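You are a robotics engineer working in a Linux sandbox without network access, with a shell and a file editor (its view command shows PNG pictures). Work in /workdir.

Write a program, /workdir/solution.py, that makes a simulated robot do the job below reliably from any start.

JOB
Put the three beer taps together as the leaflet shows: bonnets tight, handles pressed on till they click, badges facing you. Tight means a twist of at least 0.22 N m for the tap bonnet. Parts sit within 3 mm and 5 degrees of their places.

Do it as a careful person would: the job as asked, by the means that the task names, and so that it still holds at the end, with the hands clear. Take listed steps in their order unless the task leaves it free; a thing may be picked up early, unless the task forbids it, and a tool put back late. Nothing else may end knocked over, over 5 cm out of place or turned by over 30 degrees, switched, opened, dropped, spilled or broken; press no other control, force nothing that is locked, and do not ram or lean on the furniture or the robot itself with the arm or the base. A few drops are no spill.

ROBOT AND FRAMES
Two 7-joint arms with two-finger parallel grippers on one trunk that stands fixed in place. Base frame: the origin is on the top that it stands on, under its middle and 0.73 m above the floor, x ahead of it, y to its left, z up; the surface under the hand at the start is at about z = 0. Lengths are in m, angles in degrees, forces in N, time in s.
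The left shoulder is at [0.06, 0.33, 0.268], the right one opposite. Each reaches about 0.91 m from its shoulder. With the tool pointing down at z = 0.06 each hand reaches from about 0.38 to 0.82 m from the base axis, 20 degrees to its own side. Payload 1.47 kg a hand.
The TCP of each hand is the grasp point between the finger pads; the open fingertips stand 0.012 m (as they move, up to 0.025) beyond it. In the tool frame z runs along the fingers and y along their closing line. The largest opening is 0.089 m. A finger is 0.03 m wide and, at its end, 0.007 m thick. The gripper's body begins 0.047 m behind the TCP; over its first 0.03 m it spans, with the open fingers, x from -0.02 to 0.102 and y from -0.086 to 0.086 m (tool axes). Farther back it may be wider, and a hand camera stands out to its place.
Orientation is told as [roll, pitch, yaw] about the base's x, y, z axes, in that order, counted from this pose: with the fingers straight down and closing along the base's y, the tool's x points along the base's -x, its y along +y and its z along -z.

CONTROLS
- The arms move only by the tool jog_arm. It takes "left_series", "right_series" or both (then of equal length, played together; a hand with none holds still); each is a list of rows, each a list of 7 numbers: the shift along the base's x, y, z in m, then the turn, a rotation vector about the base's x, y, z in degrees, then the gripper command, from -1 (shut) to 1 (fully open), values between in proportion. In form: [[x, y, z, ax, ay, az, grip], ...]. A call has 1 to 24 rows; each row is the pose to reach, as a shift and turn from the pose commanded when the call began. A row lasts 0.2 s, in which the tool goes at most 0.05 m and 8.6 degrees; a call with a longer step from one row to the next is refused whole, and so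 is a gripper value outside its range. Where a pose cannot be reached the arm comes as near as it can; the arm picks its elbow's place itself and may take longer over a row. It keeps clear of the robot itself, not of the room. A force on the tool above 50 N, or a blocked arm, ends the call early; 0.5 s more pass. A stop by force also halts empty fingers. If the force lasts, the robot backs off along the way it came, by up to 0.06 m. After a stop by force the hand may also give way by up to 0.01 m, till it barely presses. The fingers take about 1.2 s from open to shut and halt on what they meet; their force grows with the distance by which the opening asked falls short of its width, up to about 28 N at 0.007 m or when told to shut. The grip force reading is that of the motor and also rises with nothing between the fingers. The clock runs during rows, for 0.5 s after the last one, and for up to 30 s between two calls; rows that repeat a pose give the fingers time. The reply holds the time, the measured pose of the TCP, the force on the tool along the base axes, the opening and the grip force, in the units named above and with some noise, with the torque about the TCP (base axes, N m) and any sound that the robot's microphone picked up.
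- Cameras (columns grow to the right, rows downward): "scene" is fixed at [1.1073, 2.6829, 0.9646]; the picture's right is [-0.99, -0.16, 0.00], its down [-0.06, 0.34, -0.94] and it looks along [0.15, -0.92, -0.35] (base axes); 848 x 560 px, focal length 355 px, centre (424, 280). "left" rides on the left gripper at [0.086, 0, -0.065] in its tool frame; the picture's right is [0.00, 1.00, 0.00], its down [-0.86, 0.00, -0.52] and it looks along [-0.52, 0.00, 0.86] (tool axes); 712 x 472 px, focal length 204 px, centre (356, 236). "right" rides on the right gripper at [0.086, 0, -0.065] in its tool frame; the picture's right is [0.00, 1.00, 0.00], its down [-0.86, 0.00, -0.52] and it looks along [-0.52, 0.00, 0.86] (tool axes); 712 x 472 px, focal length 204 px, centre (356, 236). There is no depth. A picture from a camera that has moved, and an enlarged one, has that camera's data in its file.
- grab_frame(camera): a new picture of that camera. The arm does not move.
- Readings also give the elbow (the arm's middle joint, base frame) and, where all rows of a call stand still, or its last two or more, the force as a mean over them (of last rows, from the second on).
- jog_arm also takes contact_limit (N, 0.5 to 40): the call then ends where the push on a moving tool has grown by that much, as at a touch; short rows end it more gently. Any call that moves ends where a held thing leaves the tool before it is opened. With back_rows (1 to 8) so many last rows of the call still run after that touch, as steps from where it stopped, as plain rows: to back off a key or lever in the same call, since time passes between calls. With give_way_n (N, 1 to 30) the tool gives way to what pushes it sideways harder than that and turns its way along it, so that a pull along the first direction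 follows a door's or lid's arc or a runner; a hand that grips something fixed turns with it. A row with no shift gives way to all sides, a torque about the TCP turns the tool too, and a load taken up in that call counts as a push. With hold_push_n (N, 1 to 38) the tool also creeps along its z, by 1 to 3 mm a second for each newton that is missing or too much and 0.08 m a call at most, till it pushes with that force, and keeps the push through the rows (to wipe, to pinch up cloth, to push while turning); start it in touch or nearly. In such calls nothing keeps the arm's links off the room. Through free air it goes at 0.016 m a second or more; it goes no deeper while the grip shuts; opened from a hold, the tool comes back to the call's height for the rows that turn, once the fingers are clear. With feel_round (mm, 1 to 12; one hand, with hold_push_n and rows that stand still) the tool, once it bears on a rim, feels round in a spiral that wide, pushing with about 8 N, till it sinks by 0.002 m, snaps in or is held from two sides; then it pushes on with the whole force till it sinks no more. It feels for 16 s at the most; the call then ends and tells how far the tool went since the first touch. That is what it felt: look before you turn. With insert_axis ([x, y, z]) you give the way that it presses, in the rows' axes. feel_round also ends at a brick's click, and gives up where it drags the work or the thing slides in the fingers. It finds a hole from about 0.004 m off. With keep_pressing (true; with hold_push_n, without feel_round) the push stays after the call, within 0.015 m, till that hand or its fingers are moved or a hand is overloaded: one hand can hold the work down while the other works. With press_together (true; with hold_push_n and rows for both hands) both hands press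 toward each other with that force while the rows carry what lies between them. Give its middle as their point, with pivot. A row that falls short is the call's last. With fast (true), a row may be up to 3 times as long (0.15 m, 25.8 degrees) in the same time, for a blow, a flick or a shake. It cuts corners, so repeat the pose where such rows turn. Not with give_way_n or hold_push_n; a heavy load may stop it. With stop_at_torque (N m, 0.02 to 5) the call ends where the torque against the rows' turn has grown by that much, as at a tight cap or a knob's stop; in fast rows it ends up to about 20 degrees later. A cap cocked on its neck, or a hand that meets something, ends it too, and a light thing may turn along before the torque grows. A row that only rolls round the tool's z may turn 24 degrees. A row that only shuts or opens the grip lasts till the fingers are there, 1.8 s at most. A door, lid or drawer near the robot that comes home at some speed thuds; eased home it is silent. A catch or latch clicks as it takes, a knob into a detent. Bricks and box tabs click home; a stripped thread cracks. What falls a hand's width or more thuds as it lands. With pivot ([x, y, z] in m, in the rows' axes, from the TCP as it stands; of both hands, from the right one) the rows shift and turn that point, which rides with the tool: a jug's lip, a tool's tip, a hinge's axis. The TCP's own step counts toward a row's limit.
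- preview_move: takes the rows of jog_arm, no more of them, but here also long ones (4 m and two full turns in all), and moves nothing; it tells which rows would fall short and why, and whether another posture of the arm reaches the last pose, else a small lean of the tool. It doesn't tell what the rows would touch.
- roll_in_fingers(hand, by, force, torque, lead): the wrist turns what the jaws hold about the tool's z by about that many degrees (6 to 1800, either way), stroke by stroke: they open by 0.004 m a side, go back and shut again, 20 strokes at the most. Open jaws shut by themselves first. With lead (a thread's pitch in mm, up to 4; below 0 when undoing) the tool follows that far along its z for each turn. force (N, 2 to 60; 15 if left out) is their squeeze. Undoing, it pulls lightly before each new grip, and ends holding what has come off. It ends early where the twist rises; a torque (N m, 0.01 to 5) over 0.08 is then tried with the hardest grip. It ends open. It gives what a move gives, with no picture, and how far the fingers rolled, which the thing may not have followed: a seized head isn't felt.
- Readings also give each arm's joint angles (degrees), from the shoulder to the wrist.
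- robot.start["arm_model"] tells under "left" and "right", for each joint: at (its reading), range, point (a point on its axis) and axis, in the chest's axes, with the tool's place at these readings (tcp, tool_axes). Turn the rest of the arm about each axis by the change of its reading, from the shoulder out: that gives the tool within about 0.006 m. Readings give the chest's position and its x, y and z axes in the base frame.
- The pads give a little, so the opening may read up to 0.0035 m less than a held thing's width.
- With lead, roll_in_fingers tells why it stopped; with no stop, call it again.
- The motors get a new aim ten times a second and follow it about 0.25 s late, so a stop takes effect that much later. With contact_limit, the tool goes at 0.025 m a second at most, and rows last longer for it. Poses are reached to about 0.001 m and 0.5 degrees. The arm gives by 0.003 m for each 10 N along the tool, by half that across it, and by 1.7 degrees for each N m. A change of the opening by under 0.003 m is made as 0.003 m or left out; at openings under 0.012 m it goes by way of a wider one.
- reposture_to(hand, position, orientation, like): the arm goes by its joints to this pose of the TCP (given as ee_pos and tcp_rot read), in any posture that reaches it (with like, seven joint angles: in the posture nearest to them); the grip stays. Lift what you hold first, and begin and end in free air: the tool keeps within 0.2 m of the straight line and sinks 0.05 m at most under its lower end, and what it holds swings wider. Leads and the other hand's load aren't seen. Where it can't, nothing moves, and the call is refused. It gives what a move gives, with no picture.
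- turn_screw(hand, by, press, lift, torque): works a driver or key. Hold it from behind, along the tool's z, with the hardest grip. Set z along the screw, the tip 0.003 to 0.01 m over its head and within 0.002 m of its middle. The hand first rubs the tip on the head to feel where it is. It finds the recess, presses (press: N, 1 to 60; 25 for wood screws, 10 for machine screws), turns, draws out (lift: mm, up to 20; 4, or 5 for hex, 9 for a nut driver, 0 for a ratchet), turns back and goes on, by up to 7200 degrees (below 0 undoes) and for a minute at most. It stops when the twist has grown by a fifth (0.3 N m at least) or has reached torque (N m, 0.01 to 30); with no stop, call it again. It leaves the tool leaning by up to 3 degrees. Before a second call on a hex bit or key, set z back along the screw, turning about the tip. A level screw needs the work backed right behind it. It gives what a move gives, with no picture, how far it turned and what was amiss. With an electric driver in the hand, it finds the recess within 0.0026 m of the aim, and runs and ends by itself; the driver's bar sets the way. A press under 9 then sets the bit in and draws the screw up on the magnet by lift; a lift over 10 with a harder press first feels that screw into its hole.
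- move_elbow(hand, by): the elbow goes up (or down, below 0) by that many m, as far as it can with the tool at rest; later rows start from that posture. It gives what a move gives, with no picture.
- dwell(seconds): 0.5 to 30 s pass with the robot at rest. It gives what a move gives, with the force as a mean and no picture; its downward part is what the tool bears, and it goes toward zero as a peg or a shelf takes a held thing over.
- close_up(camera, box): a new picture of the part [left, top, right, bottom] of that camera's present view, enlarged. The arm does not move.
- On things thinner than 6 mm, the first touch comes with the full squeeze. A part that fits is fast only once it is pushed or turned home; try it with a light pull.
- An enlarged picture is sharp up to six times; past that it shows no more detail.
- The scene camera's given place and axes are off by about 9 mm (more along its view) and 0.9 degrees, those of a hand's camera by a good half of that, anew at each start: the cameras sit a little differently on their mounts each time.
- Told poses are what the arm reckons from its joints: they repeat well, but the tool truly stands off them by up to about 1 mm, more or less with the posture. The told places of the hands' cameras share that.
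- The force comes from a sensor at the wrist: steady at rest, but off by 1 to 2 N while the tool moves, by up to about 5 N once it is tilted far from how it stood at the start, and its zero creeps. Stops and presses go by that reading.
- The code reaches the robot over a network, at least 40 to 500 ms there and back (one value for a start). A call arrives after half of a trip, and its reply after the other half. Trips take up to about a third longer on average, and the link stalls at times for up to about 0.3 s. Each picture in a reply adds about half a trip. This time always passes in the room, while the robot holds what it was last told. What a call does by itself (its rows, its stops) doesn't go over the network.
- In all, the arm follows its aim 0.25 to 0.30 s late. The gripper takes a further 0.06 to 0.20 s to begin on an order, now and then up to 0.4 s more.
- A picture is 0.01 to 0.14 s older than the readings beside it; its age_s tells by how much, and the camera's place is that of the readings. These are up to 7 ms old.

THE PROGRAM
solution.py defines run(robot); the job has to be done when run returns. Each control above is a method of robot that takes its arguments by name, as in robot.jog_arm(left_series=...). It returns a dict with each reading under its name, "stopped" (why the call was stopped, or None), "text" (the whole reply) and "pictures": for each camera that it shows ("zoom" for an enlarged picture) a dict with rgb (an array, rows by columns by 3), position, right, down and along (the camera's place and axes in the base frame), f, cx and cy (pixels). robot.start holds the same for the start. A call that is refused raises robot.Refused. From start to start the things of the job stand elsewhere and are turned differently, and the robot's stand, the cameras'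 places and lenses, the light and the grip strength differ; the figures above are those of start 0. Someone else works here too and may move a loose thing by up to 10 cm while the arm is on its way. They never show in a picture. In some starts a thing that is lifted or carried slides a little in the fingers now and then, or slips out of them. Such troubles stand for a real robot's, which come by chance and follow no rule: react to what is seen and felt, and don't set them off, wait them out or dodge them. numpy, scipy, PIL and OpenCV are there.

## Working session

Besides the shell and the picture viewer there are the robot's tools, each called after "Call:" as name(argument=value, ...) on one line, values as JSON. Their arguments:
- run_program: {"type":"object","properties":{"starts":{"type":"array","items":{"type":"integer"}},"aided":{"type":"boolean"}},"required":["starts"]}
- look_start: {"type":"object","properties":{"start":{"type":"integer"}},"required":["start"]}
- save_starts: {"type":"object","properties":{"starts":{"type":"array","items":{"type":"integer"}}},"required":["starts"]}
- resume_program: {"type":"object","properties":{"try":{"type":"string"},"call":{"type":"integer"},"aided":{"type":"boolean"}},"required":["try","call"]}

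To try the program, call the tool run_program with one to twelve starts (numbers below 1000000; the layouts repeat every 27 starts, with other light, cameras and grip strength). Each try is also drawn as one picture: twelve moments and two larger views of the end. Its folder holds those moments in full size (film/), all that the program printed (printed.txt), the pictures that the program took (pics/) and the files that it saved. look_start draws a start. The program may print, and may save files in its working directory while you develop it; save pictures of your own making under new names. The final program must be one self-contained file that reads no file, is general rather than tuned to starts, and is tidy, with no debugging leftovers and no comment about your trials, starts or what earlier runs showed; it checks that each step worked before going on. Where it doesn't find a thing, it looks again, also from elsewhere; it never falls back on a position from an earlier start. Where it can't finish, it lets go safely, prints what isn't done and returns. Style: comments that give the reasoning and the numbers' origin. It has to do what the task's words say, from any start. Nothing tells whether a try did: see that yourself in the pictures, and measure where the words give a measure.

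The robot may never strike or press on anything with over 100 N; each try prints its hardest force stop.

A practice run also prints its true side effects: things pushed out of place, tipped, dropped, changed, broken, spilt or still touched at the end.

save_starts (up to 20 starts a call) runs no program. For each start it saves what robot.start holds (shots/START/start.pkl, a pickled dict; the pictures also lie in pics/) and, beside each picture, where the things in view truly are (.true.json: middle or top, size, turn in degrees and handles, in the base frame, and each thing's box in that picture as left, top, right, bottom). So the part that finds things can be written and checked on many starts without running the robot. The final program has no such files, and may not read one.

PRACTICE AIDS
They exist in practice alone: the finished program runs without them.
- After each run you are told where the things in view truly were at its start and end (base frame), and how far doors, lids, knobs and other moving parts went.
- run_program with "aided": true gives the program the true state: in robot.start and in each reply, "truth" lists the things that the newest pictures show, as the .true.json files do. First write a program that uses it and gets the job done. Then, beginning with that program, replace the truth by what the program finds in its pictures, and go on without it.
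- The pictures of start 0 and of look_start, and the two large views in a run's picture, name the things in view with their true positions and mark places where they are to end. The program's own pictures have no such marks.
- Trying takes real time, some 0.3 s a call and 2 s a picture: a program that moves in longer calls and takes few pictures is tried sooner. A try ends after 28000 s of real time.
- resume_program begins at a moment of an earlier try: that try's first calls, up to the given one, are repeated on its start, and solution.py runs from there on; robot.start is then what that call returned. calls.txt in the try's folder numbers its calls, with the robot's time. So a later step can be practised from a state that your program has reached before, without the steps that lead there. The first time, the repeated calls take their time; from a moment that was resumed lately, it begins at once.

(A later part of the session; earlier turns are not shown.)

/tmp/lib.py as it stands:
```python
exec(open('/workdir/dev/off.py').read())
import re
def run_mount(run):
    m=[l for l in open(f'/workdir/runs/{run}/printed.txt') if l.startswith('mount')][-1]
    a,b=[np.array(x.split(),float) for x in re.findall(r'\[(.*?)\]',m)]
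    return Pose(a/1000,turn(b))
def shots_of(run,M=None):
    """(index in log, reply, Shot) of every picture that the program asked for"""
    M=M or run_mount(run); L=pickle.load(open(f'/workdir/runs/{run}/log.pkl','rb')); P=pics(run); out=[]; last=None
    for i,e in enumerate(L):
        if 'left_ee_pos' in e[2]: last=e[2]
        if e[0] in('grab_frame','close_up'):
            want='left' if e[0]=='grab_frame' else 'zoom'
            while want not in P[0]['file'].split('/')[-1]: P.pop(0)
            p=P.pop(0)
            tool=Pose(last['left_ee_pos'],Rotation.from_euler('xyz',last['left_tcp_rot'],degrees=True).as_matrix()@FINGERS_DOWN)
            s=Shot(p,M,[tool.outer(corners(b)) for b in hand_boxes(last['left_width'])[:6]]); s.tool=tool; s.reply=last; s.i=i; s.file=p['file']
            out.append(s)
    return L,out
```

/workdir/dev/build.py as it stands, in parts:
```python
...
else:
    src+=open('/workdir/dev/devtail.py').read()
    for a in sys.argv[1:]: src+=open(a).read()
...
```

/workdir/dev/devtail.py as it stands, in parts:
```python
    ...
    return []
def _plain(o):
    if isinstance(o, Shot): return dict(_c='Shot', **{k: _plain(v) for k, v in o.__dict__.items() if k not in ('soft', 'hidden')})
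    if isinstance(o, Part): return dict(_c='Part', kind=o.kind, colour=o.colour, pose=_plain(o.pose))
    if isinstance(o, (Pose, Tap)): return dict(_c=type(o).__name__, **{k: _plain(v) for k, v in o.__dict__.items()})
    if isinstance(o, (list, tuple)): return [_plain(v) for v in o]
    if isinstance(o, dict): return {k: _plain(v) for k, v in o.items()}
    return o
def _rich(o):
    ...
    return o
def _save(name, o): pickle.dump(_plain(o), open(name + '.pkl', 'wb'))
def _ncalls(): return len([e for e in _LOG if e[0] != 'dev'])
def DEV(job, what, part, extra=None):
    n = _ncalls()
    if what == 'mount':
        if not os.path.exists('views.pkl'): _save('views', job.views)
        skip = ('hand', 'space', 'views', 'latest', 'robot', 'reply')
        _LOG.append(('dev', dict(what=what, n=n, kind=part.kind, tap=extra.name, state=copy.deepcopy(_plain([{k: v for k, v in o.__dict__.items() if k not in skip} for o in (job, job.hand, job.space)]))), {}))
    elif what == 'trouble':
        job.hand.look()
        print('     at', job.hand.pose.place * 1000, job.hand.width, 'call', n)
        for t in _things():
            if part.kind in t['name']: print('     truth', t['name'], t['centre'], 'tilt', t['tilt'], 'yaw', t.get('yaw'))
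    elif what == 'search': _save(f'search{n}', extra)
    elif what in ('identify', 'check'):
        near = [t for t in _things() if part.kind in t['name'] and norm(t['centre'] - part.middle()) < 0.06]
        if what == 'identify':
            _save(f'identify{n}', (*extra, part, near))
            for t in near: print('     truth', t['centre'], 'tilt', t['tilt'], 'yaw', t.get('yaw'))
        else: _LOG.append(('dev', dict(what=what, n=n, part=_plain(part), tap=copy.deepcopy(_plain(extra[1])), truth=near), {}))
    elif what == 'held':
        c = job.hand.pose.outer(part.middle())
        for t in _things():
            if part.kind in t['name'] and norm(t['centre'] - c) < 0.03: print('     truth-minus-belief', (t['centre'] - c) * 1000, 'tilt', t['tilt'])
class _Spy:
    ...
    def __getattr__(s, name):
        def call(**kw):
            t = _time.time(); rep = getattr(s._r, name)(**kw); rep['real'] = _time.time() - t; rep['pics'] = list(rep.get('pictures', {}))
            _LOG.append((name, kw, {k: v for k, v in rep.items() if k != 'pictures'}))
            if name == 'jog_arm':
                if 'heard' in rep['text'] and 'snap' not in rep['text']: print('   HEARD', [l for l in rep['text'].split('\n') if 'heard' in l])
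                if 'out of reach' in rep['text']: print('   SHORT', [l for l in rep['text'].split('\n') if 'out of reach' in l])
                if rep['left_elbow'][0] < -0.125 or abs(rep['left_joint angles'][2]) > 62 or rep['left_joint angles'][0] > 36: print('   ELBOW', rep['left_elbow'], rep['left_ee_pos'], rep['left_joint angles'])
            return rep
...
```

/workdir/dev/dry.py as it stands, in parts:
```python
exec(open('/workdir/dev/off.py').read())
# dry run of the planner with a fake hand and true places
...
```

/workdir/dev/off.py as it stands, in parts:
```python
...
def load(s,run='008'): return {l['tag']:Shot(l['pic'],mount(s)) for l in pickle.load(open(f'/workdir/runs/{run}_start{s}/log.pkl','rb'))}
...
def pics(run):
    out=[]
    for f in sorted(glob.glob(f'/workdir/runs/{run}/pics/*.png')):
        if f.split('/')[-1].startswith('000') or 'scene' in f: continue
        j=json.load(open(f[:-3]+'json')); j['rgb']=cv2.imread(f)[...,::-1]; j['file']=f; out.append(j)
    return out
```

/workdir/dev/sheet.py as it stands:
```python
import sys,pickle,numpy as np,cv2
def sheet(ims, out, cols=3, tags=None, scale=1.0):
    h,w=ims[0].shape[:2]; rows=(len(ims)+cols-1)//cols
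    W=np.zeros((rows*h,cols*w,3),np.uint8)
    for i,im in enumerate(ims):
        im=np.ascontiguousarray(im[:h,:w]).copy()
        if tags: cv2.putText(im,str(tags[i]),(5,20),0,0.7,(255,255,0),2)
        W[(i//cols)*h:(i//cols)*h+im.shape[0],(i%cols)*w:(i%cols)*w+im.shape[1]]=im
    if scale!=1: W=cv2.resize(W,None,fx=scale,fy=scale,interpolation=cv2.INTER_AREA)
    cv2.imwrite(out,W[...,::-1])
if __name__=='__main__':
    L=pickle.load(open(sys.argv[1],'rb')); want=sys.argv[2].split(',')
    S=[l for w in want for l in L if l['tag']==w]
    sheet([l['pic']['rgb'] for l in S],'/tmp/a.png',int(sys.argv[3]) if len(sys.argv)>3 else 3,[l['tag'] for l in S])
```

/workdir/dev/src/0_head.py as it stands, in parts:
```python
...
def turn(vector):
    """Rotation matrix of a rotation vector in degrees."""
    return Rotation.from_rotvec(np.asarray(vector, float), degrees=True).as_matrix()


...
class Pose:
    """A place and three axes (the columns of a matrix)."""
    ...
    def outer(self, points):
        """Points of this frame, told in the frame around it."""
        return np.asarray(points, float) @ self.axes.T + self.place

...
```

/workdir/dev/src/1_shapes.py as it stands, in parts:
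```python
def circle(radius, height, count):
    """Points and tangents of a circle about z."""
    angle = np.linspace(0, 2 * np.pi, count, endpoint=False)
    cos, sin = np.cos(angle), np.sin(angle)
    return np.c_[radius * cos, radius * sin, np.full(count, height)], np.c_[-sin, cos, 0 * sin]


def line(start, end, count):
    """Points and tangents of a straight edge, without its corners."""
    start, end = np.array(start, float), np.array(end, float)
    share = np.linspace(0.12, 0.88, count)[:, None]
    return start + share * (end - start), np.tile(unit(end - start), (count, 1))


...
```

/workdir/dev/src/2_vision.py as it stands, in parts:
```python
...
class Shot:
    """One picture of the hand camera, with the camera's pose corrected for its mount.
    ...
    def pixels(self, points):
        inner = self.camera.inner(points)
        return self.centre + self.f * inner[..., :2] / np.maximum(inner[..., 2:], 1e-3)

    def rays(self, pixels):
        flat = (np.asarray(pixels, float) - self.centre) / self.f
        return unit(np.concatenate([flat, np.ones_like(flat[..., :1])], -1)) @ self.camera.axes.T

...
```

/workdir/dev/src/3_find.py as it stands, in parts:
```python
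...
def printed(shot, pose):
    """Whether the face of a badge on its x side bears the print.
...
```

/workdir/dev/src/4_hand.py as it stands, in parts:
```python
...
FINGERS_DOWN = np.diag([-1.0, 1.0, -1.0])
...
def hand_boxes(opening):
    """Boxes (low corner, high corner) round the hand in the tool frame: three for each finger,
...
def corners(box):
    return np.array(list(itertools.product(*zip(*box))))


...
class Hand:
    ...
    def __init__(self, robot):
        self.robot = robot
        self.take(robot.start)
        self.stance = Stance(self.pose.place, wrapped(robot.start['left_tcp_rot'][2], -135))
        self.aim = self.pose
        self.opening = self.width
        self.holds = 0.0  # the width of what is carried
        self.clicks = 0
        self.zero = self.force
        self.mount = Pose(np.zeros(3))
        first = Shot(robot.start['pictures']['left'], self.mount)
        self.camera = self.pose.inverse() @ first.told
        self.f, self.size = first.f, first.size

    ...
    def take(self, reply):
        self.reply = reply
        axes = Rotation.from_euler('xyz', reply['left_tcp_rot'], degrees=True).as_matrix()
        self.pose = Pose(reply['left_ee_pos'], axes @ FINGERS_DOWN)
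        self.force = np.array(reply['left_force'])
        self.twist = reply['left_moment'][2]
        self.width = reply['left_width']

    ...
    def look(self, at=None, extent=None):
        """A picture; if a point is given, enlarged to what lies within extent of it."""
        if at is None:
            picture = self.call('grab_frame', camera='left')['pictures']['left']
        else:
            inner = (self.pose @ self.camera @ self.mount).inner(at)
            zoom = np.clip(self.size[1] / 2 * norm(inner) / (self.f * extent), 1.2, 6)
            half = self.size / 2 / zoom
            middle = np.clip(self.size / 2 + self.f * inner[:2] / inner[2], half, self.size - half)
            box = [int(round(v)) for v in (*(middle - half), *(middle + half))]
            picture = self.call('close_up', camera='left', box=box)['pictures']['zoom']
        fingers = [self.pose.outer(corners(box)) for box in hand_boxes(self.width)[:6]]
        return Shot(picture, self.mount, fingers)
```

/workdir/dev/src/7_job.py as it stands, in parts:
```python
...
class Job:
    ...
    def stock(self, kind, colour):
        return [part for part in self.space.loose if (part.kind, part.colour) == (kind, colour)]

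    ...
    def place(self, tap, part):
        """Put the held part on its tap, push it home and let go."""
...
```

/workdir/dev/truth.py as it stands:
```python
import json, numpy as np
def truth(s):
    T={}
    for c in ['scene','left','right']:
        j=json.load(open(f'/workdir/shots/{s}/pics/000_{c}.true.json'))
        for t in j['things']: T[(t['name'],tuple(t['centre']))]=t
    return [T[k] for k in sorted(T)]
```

```bash
cd /workdir; grep -H -B2 -E "^trouble|ELBOW|SHORT" runs/029_*/printed.txt | grep -E "trouble|ELBOW|SHORT" | cut -c1-200 | head -60; for r in 026_start7 026_start11 026_start15; do grep -A3 -B3 -i "thud\|left the" runs/$r/printed.txt | cut -c1-200 | head -12; done
```

```text
runs/029_start10/printed.txt:trouble seal no clear way was found
runs/029_start12/printed.txt:trouble badge none
runs/029_start2/printed.txt:trouble badge none
runs/029_start3/printed.txt:   ELBOW [-0.1309, 0.3222, 0.4961] [0.2379, 0.2456, 0.1573] [3.9, -49.2, 23.1, 164.0, 14.1, 73.1, -27.5]
runs/029_start3/printed.txt:   ELBOW [-0.133, 0.3231, 0.4949] [0.2383, 0.2446, 0.1574] [4.1, -49.6, 23.3, 164.2, 14.3, 72.8, -27.2]
runs/029_start4/printed.txt:trouble badge none
located bonnet None [332.85 285.72   8.54] moved [ 0.41 -0.32  0.64] 0.74
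last look bonnet [0.09 0.28 0.  ] 0.86
grip bonnet yaw -234 lean 0 [ 0.05 -0.22 -0.18] 0.0357 27.6 [0.2 0.3 0.3] elbow [0.052, 0.3219, 0.5651] [1.7, -11.5, 8.7, 168.0, 4.2, 23.4, -47.8]
   HEARD ['heard: thud']
TROUBLE bonnet middle the arm did not get to its goal (stopped in row 9 (left hand): the held thing left the tool; the commanded pose is now the measured one) 0.0, 1.0]]
heard: thud
stopped in row 9 (left hand): the held thing left the tool; the commanded pose is now the measured one 0.0
     truth tap bonnet [0.249, 0.455, 0.011] tilt 180 yaw 176.0
     truth tap bonnet [0.336, 0.346, 0.019] tilt 0 yaw 87.0
     truth tap bonnet [0.26, 0.55, 0.108] tilt 0 yaw 45.0
DROPPED at [0.28 0.52 0.19]
     truth tap bonnet [0.249, 0.455, 0.011] tilt 180 yaw 176.0
located bonnet None [345.94 431.38   9.07] moved [0.44 0.58 0.49] 0.95
last look bonnet [ 0.04 -0.08  0.  ] 0.94
grip bonnet yaw -175 lean 0 [ 0.16  0.02 -0.21] 0.035 27.6 [-0.5  0.4  0.3] elbow [0.0818, 0.325, 0.5651] [-37.1, -6.8, 18.8, 162.8, 5.3, 23.7, -18.8]
TROUBLE bonnet right the arm did not get to its goal (stopped in row 4 (left hand): the held thing left the tool; the commanded pose is now the measured one) 0.0, 1.0]]
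stopped in row 4 (left hand): the held thing left the tool; the commanded pose is now the measured one 0.0
     truth tap bonnet [0.26, 0.55, 0.108] tilt 0 yaw 144.0
     truth tap bonnet [0.26, 0.64, 0.108] tilt 0 yaw 133.0
DROPPED at [0.32 0.53 0.13]
     truth tap bonnet [0.26, 0.55, 0.108] tilt 0 yaw 144.0
     truth tap bonnet [0.26, 0.64, 0.108] tilt 0 yaw 133.0
Stopped: the arm did not get to its goal (stopped in row 4 (left hand): the held thing left the tool; the commanded pose is now the measured one)
real time 1020
located bonnet None [303.51 435.45   7.65] moved [ 0.44 -0.01  0.28] 0.86
last look bonnet [ 0.03 -0.07  0.  ] 0.98
grip bonnet yaw -127 lean 0 [-0.01  0.15  0.51] 0.0361 27.8 [0.5 0.5 0.2] elbow [0.048, 0.314, 0.565] [-30.5, -13.5, 8.5, 170.2, 5.0, 23.3, 26.5]
TROUBLE bonnet left the arm did not get to its goal (stopped in row 5 (left hand): the held thing left the tool; the commanded pose is now the measured one) 0.0, 1.0]]
stopped in row 5 (left hand): the held thing left the tool; the commanded pose is now the measured one 0.0
     truth tap bonnet [0.297, 0.315, 0.019] tilt 0 yaw 87.0
     truth tap bonnet [0.301, 0.375, 0.019] tilt 0 yaw 87.0
     truth tap bonnet [0.29, 0.452, 0.019] tilt 0 yaw 90.0
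--
     truth tap bonnet [0.297, 0.315, 0.019] tilt 0 yaw 87.0
     truth tap bonnet [0.301, 0.375, 0.019] tilt 0 yaw 87.0
     truth tap bonnet [0.29, 0.452, 0.019] tilt 0 yaw 90.0
```

```bash
cd /workdir; for s in 0 10 4 7; do echo "== $s"; grep -E -A1 "^held" runs/028_start$s/printed.txt | grep -v "^--" | awk '/^held/{h=$0; next} /truth-minus/{print h, $0}' | sed 's/truth-minus-belief/T-B/' | tr -s ' ' | grep -E "handle|badge"; grep -E "^(down|seated|FELT|pushed|touch|stock|[a-z]+ of the)" runs/028_start$s/printed.txt | cut -c1-90 | tr -s ' ' | awk '/^down/{printf "\n%s", $0; next} {printf " | %s",$0}' | grep -E "seal|collar|handle|FELT|pushed|of the|touch"; done
```

```text
== 0
held handle shift [ 0.01 0. -1.99] 0.73 False 0.0244 T-B [-0.82 0.44 -0.61] tilt 0
held handle shift [ 0.02 0. 10. ] 0.31 True 0.0244 T-B [ 0.43 -0.53 10.11] tilt 1
held badge shift [-0. 0. 3.68] 0.64 False 0.0081 T-B [0.32 0.44 0.55] tilt 0
held badge shift [0. 0. 1.26] 0.89 False 0.0081 T-B [-0.48 -0.62 -0.72] tilt 0
held badge shift [ 0. -0. 1.1] 0.64 False 0.0081 T-B [-0.28 0.92 0.11] tilt 0
down seal depth 46.6 of 46.8 [0.1 0. 0.2] | seated at [ 0.45 0.19 -0.56] [-2. -1.6 5.1] 0
down seal depth 47.7 of 47.9 [ 0. -0.2 0. ] | seated at [-0.08 0.1 -0.17] [-1.9 -2.6 6.1] 0
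down seal depth 2.7 of 47.3 [ 0.2 -0.1 -0.1] | seated at [ 0.04 -0.2 -0.92] [-2.2 -2.8 5.5] 0
down collar depth 34.9 of 34.9 [-0.1 0.2 0.1] | seated at [ 0.75 0.76 -0.11] [-2.3 -2.4 6.4] 0
down collar depth 34.8 of 35.2 [-0.2 -0.1 0.2] | seated at [0.31 0.36 0.24] [-1.7 -2.6 6.2] 0
down collar depth 34.0 of 34.6 [ 0.1 -0.2 0. ] | seated at [ 0.19 0.83 -0.1 ] [-0.7 -1.8 4.9] 0
down handle depth 19.9 of 21.4 [-0.3 0. 1.2] | seated at [1.62 0.99 0.04] [ 0.1 -0.5 27.1] 1
down handle depth 10.1 of 21.5 [ 0.2 0.2 -0.2] | seated at [ 0.19 -0.07 -6.09] [ 0.1 0. -0.1] 1 | pushed home [0.69 1.23 0.76] [-1. -0.5 12.8] 2
down handle depth 21.9 of 21.9 [0.1 0.2 1. ] | seated at [ 0.53 0.56 -1.1 ] [-1. -2.2 12.8] 3
== 10
held handle shift [ 0. -0. -2.92] 0.86 False 0.024 T-B [-0.43 0.1 2.44] tilt 0
held handle shift [-0. -0. 0.47] 0.86 False 0.024 T-B [ 0.37 0.65 -0.85] tilt 0
held badge shift [-0. 0. 0.42] 0.65 False 0.008 T-B [-0.18 -1.17 -0.38] tilt 0
held badge shift [-0. -0. 1.13] 0.53 False 0.008 T-B [-0.1 0.12 -0.12] tilt 0
held badge shift [-0. -0. -0.66] 0.64 False 0.008 T-B [-0.52 -0.68 -0.29] tilt 0
down seal depth 43.4 of 47.4 [-0.2 -0.2 0.1] | seated at [-0.44 -0.05 -0.87] [-3.2 -3.5 10.2] 0
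down seal depth 47.0 of 47.0 [0.3 0.1 0.2] | seated at [ 0.07 0.31 -0.57] [-1.9 -1.8 5.4] 0
down seal depth 47.9 of 48.0 [-0.2 -0.1 0.3] | seated at [-0.69 0.74 -0.05] [-1.3 -1.9 5.4] 0
down collar depth 35.0 of 35.3 [0. 0. 0.4] | seated at [-0.07 0.13 0.1 ] [-2.7 -2.9 7.7] 0
down collar depth 35.0 of 35.0 [0. 0.2 0.3] | seated at [-0.12 0.48 0.04] [-2.2 -2.5 6.9] 0
down collar depth 34.3 of 34.8 [0.1 0.7 0.6] | seated at [-0.26 -0.2 0.55] [-1.6 -2.4 7.7] 0
down handle depth 21.8 of 22.0 [-0.3 0.2 -0.5] | seated at [ 0.32 0.96 -2.57] [-1.5 -1.4 21.2] 1
down handle depth 19.5 of 21.8 [0.4 0.1 1.4] | seated at [0.63 0.32 0.64] [-0.1 -1.5 21.3] 2
down handle depth 19.7 of 22.1 [-0.4 0. 0.8] | seated at [0.21 0.44 1. ] [ 0.1 -2.4 15.8] 3
== 4
held handle shift [-0. 0. 3.98] 0.33 False 0.0244 T-B [-1.59 0. -0.6 ] tilt 1
held handle shift [-0. -0. 1.5] 0.66 False 0.024 T-B [ 0.24 -0.4 -1.21] tilt 0
held badge shift [-0. 0. -0.02] 0.55 False 0.0079 T-B [-0.14 -0.42 -0.67] tilt 1
held badge shift [-0. -0. 3.54] 0.58 False 0.0079 T-B [-0.06 0.98 0.27] tilt 0
held badge shift [-0. 0. -0.21] 0.62 False 0.0079 T-B [0.52 0.01 0.46] tilt 1
down seal depth 2.0 of 47.4 [0.2 0. 0. ] | seated at [-0.76 -0.11 -0.9 ] [-1.8 -1.3 4.1] 0
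down seal depth 2.3 of 46.8 [-0.4 0.1 -0.3] | seated at [-0.45 0.31 -1.57] [-4.1 -2.4 9.7] 0
down seal depth 46.8 of 46.7 [0.2 0. 0. ] | seated at [-0.34 0.19 -0.51] [-0.5 -2.7 4.7] 0
down collar depth 33.8 of 33.9 [-0.3 0.4 -0.3] | seated at [ 0.18 0.1 -0.74] [-2.3 -2.3 5.6] 0
down collar depth 2.3 of 33.8 [ 0. -0.1 0.1] | seated at [-0.38 0.04 -0.33] [-3.1 -3.4 9.3] 0
down collar depth 34.6 of 34.6 [-0.1 -0.3 -0.2] | seated at [ 0.06 0.56 -0.17] [-1.3 -2.8 5.5] 0
down handle depth 19.0 of 20.9 [-0.4 -0.4 0.7] | seated at [0.59 0.1 0.06] [-0.3 -1.6 22.1] 1
down handle depth 17.8 of 20.9 [-0.1 0.5 1.3] | seated at [0.85 0.41 1.75] [-0.9 -0.6 17.1] 2
down handle depth 20.7 of 21.9 [-0.1 -0.1 1.4] | seated at [ 0.53 0.98 -0.78] [-0.3 -1.8 17.1] 3
== 7
held handle shift [ 0. -0. -0.67] 0.49 False 0.0241 T-B [ 0.46 -1.11 0.43] tilt 1
held handle shift [-0.01 -0. 0.1 ] 0.61 False 0.0241 T-B [ 0.73 -0.99 0.07] tilt 0
held badge shift [-0. 0. -0.7] 0.66 False 0.0081 T-B [ 0.38 -0.41 0.7 ] tilt 0
held badge shift [-0. -0. 1.07] 0.70 False 0.0081 T-B [ 0.1 -0.12 -0.42] tilt 0
held badge shift [-0. -0. 0.15] 0.82 False 0.0081 T-B [ 0.16 -0.35 0.93] tilt 0
down seal depth 47.1 of 47.1 [-0.2 -0.2 -0.2] | seated at [ 0.32 0.08 -0.2 ] [-1.1 -1. 5.1] 0
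down seal depth 46.8 of 47.1 [-0.1 0.2 0.1] | seated at [ 0.19 0.52 -0.69] [-1.5 -2.4 10.1] 0
down seal depth 47.0 of 46.7 [0.1 0.3 0.6] | seated at [ 0.51 -0.15 -0.35] [-1.2 -2.6 6.4] 0
down collar depth 34.3 of 34.8 [0.2 0.4 1.3] | seated at [0.3 0.46 0.45] [-0.9 -1.8 6.9] 0
down collar depth 34.7 of 34.4 [0.1 0.4 0.5] | seated at [ 0.33 0.35 -0.27] [-0.7 -0.8 4.3] 0
down collar depth 34.5 of 34.3 [ 0.1 -0.4 0.1] | seated at [-0.18 0.25 -0.38] [-1.4 -3.1 5.7] 0
down handle depth 19.8 of 21.4 [-0.1 0. 0.6] | seated at [0.79 0.53 0.18] [ 0.4 -1.9 27.3] 1
down handle depth 19.7 of 21.4 [0. 0. 0.8] | seated at [0.14 0.93 0.15] [-1.4 -2.3 26.1] 2
down handle depth 20.9 of 21.4 [ 0.2 -0.5 1.4] | seated at [ 0.58 1.01 -1.37] [ 0.2 -2.1 20.4] 3
```

```bash
cd /workdir; cat > dev/mkdata.py <<'EOF'
exec(open('/tmp/lib.py').read())
src=open('/workdir/dev/devtail.py').read(); exec(src[src.index('def _plain'):src.index('def _save')])
import os
os.makedirs('/workdir/data',exist_ok=True)
for run in sys.argv[1:]:
    L,S=shots_of(run); stock=pickle.load(open(f'/workdir/runs/{run}/stock.pkl','rb'))
    first=before=S[:9]; gone=[]
    for k,e in enumerate([e[1] for e in L if e[0]=='dev' and e[1]['what']=='drop']):
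        after=[s for s in S if e['n0']<=s.i<e['n1']]; close=[s for s in S if e['n1']<=s.i<e['n2']]
        for s in after+close+before:
            for a in ('tool','reply'): s.__dict__.pop(a,None)
        gone.append(e['gone'])
        d=dict(e,before=_plain(before),after=_plain(after),stock=stock,run=run,gones=list(gone))
        pickle.dump(d,open(f'/workdir/data/{run[9:]}_{k}.wide','wb'))
        d={k:v for k,v in d.items() if k not in('before','after')}; d['close']=_plain(close)
        pickle.dump(d,open(f'/workdir/data/{run[9:]}_{k}.close','wb'))
        before=after
EOF
cp /tmp/lib.py dev/lib.py; cat >> dev/lib.py <<'EOF'
_src=open('/workdir/dev/devtail.py').read(); exec(_src[_src.index('def _plain'):_src.index('def _save')])
def case(name,ext='close'): return _rich(pickle.load(open(f'/workdir/data/{name}.{ext}','rb')))
def cases(): return sorted([f.split('/')[-1][:-6] for f in glob.glob('/workdir/data/*.close')],key=lambda n:tuple(map(int,n.split('_'))))
EOF
(python3 dev/mkdata.py 029_start{0,1,2,3,4,6} & python3 dev/mkdata.py 029_start{7,10,12,13,17,19}; wait); ls data | wc -l; du -sh data
```

```text
Still running in the background as job /tmp/bash_jobs.1000/15f00417fa8c (pid 6795).bash:  6802 Killed                     python3 dev/mkdata.py 029_start{7,10,12,13,17,19}
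```

```bash
cd /workdir; kill -- -$(cat /tmp/bash_jobs.1000/15f00417fa8c/pid); sleep 1; free -m; cat /sys/fs/cgroup/memory.max 2>/dev/null; ls data | wc -l; ls runs/029_start0/pics | wc -l
```

```text
               total        used        free      shared  buff/cache   available
Mem:            3984         512        2584          13        1120        3472
Swap:              0           0           0
212
424
bash: kill: (-6795) - No such process
```

```bash
cd /workdir; rm -rf data; cat > dev/lib.py <<'EOF'
exec(open('/workdir/dev/off.py').read())
import re
_src=open('/workdir/dev/devtail.py').read(); exec(_src[_src.index('def _plain'):_src.index('def _save')])
def run_mount(run):
    m=[l for l in open(f'/workdir/runs/{run}/printed.txt') if l.startswith('mount')][-1]
    a,b=[np.array(x.split(),float) for x in re.findall(r'\[(.*?)\]',m)]
    return Pose(a/1000,turn(b))
def refs(run):
    """the log, and for every picture that the program asked for a light reference"""
    M=_plain(run_mount(run)); L=pickle.load(open(f'/workdir/runs/{run}/log.pkl','rb')); out=[]; last=None
    P=[f for f in sorted(glob.glob(f'/workdir/runs/{run}/pics/*.png'),key=lambda f:(int(f.split('/')[-1].split('_')[0]),f)) if not f.split('/')[-1].startswith('000') and 'scene' not in f.split('/')[-1]]
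    for i,e in enumerate(L):
        if 'left_ee_pos' in e[2]: last=e[2]
        if e[0] in('grab_frame','close_up'):
            want='left' if e[0]=='grab_frame' else 'zoom'
            while want not in P[0].split('/')[-1]: P.pop(0)
            out.append(dict(i=i,file=P.pop(0),M=M,pos=last['left_ee_pos'],rot=last['left_tcp_rot'],width=last['left_width']))
    return L,out
def shot(r):
    j=json.load(open(r['file'][:-3]+'json')); j['rgb']=cv2.imread(r['file'])[...,::-1]
    tool=Pose(r['pos'],Rotation.from_euler('xyz',r['rot'],degrees=True).as_matrix()@FINGERS_DOWN)
    M=r['M'] if isinstance(r['M'],Pose) else _rich(r['M'])
    s=Shot(j,M,[tool.outer(corners(b)) for b in hand_boxes(r['width'])[:6]]); s.tool=tool; return s
def case(name): return _rich(pickle.load(open(f'/workdir/data/{name}.pkl','rb')))
def cases(): return sorted([f.split('/')[-1][:-4] for f in glob.glob('/workdir/data/*_*.pkl')],key=lambda n:tuple(map(int,n.split('_'))))
EOF
cat > dev/mkdata.py <<'EOF'
exec(open('/workdir/dev/lib.py').read())
import os
os.makedirs('/workdir/data',exist_ok=True)
for run in sys.argv[1:]:
    L,S=refs(run); stock=pickle.load(open(f'/workdir/runs/{run}/stock.pkl','rb'))
    before=S[:9]; gone=[]
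    for k,e in enumerate([e[1] for e in L if e[0]=='dev' and e[1]['what']=='drop']):
        after=[s for s in S if e['n0']<=s['i']<e['n1']]; close=[s for s in S if e['n1']<=s['i']<e['n2']]
        gone.append(e['gone'])
        pickle.dump(dict(e,first=S[:9],before=before,after=after,close=close,stock=stock,run=run,gones=list(gone)),open(f'/workdir/data/{run[9:]}_{k}.pkl','wb'))
        before=after
EOF
python3 dev/mkdata.py 029_start{0,1,2,3,4,6,7,10,12,13,17,19}; ls data | wc -l
cat > /tmp/v.py <<'EOF'
exec(open('/workdir/dev/lib.py').read())
ims=[]
for n in cases():
    c=case(n)
    if c['spot'] is not None and abs(c['spot'][0]-.24)<.07 and .5<c['spot'][1]<.78 and len(c['close'])>=3: print(n,c['kind'],c['spot'],len(c['close']))
EOF
python3 /tmp/v.py
```

```text
130
0_2 seal [0.288 0.576 0.014] 4
0_5 bonnet [0.26  0.732 0.014] 4
0_10 badge [0.181 0.558 0.014] 4
2_3 seal [0.268 0.7   0.014] 4
2_4 bonnet [0.237 0.705 0.014] 4
3_2 seal [0.178 0.729 0.014] 4
6_4 bonnet [0.258 0.64  0.014] 4
7_1 piston [0.259 0.637 0.014] 4
7_2 seal [0.282 0.643 0.014] 4
7_4 bonnet [0.26  0.521 0.014] 4
7_5 bonnet [0.26  0.646 0.014] 4
7_11 badge [0.19  0.633 0.014] 3
12_4 bonnet [0.254 0.546 0.014] 4
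12_5 bonnet [0.259 0.733 0.014] 4
13_1 piston [0.262 0.621 0.014] 4
17_0 piston [0.256 0.641 0.014] 4
17_4 bonnet [0.252 0.615 0.014] 4
17_9 handle [0.3   0.766 0.014] 4
17_11 badge [0.287 0.554 0.014] 4
19_0 piston [0.246 0.613 0.014] 4
19_3 seal [0.25  0.772 0.014] 4
```

```bash
cd /workdir; cat > /tmp/v.py <<'EOF'
exec(open('/workdir/dev/lib.py').read())
def wire(im,s,lo,hi,col):
    C=corners((lo,hi))
    for a,b in itertools.combinations(C,2):
        if (a!=b).sum()==1:
            P=s.pixels(np.linspace(a,b,12)); 
            for p,q in zip(P,P[1:]): cv2.line(im,tuple(int(v*16) for v in (p+.5)*K-.5),tuple(int(v*16) for v in (q+.5)*K-.5),col,1,cv2.LINE_AA,4)
K=1.3
ims=[]
for n,ks in (('3_2',(0,1,2,3)),('7_4',(1,3))):
  c=case(n)
  for k in ks:
    s=shot(c['close'][k]); im=cv2.resize(np.clip((s.rgb/255.)**.6*255,0,255).astype(np.uint8),None,fx=K,fy=K)
    wire(im,s,(.165,.5,0),(.305,.78,.008),(0,255,0)); wire(im,s,(.25,.52,.008),(.29,.76,.016),(0,255,255))
    wire(im,s,(.172,.514,.07),(.208,.766,.1),(255,0,0))
    for y in (.55,.64,.73):
        for r,z in ((.014,.106),(.014,.07),(.006,.055),(.005,.04)):
            for p in s.pixels(circle(r,z,30)[0]+[.26,y,0]): cv2.circle(im,tuple(int(v) for v in p*K),1,(255,255,0),-1)
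    ims.append(im)
sheet(ims,'/tmp/a.png',2)
EOF
python3 /tmp/v.py
```

```text
(no output)
```

View /tmp/a.png

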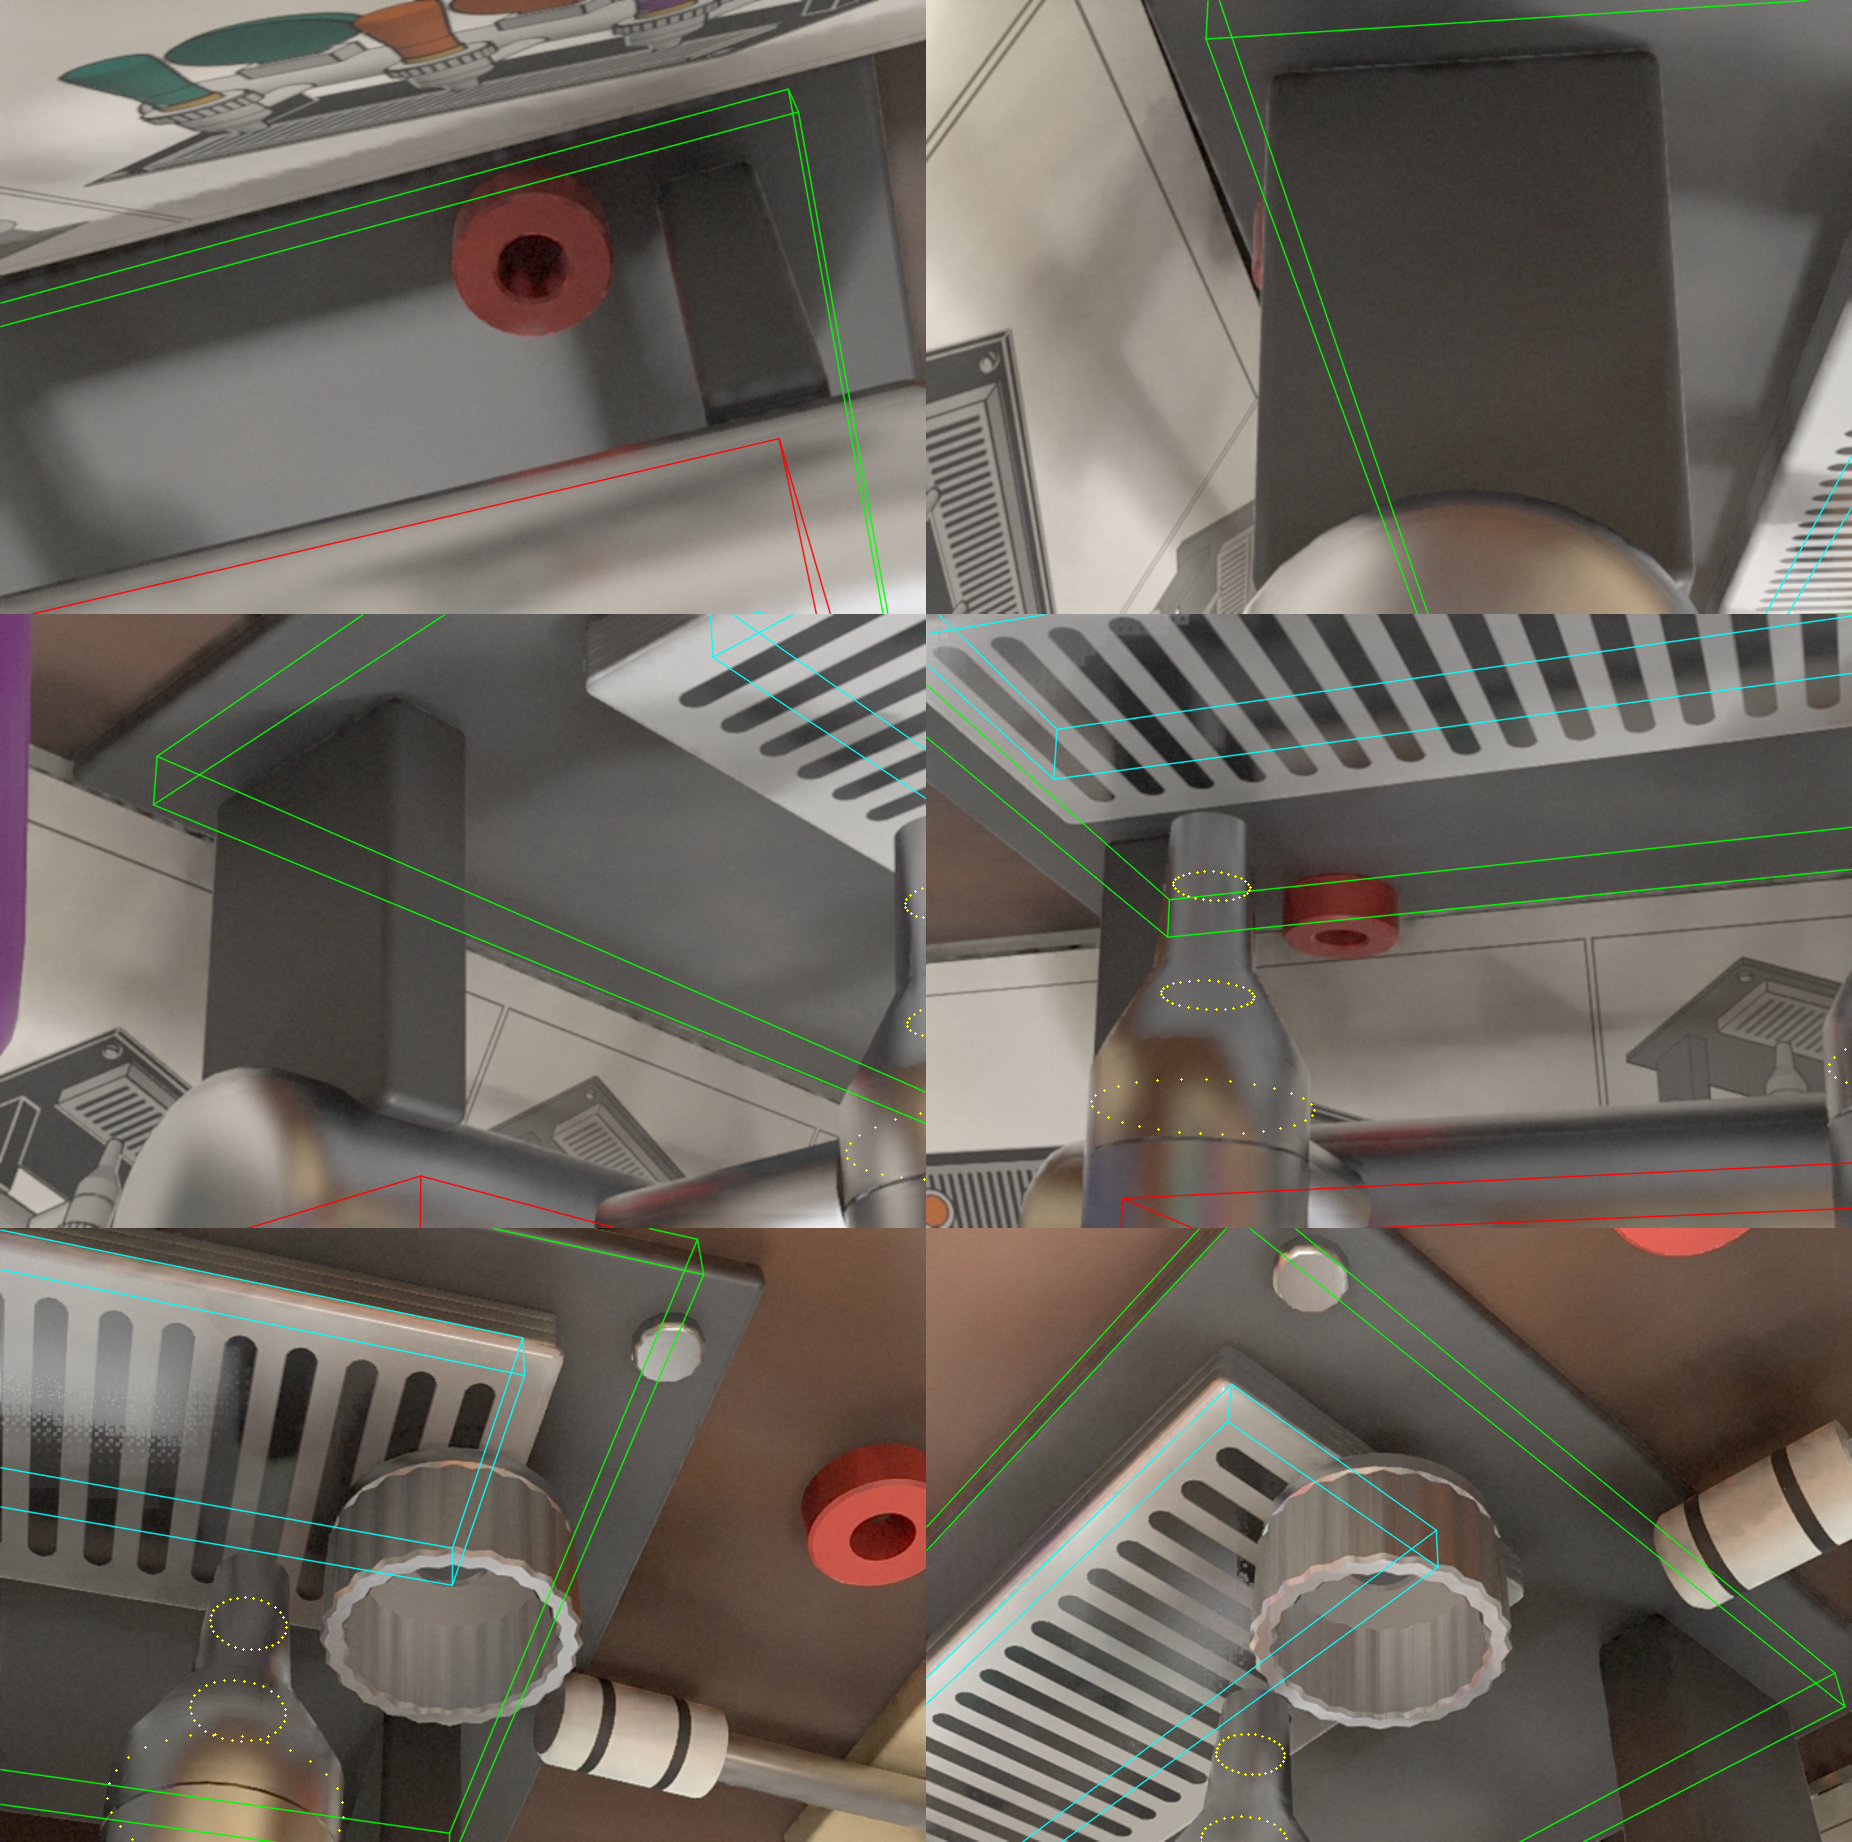

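```bash
cd /workdir; cat > /tmp/v.py <<'EOF'
exec(open('/workdir/dev/lib.py').read())
K=1.3
a=[shot(r) for r in case('3_2')['close']]; b=[shot(r) for r in case('7_4')['close']]
def on(s,p,z):
    d=s.rays(np.array(p)/K); return (s.camera.place+d*(z-s.camera.place[2])/d[2]-[.26,.64,0])*1000
print('plate front',on(b[1],(763,55),.006),'back',on(a[2],(73,158),.006))
print('tray',on(b[1],(562,124),.016),on(b[3],(298,150),.016),on(a[2],(587,74),.016),on(a[3],(146,208),.016))
print('pillar',on(a[2],(397,83),.006),on(a[2],(465,121),.006),on(a[2],(220,189),.006),on(a[0],(660,178),.006),on(a[0],(750,163),.006),on(a[1],(346,73),.006),on(a[1],(731,52),.006))
for z in (.025,.028,.031): print('spout',on(a[3],(282,208),z))
print('screw',on(b[1],(668,124),.009))
# rack and badge
ims=[]
for n in ('1_10','19_10','12_11','17_11'):
    try: c=case(n)
    except Exception as e: continue
    print(n,c['kind'],c['new'])
    ims+=[np.clip((shot(r).rgb/255.)**.8*255,0,255).astype(np.uint8) for r in c['close'][:3]]
sheet(ims,'/tmp/a.png',3,scale=.9)
EOF
python3 /tmp/v.py
```

```text
plate front [  44.386 -148.82     6.   ] back [-98.258 151.315   6.   ]
tray [  34.649 -123.785   16.   ] [  34.579 -125.212   16.   ] [-24.086 125.671  16.   ] [-24.426 124.355  16.   ]
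pillar [-52.487 130.647   6.   ] [-52.879 118.009   6.   ] [-90.943 131.243   6.   ] [-89.784 120.337   6.   ] [-88.483 132.678   6.   ] [-90.111 130.579   6.   ] [-50.447 130.112   6.   ]
spout [-11.706  95.997  25.   ]
spout [-5.591 93.347 28.   ]
spout [ 0.523 90.696 31.   ]
screw [  33.11  -139.454    9.   ]
1_10 badge [{'name': 'orange badge', 'centre': [0.335, 0.536, 0.02], 'size': [0.06, 0.008, 0.079], 'yaw': 105.0, 'tilt': 107, 'foot_top_z': [0.003, 0.037]}]
19_10 badge [{'name': 'orange badge', 'centre': [0.36, 0.551, 0.016], 'size': [0.06, 0.008, 0.079], 'yaw': 97.0, 'tilt': 70, 'foot_top_z': [-0.001, 0.033]}]
17_11 badge [{'name': 'orange badge', 'centre': [0.291, 0.562, 0.019], 'size': [0.06, 0.008, 0.079], 'yaw': 26.0, 'tilt': 90, 'foot_top_z': [0.015, 0.023]}]
```

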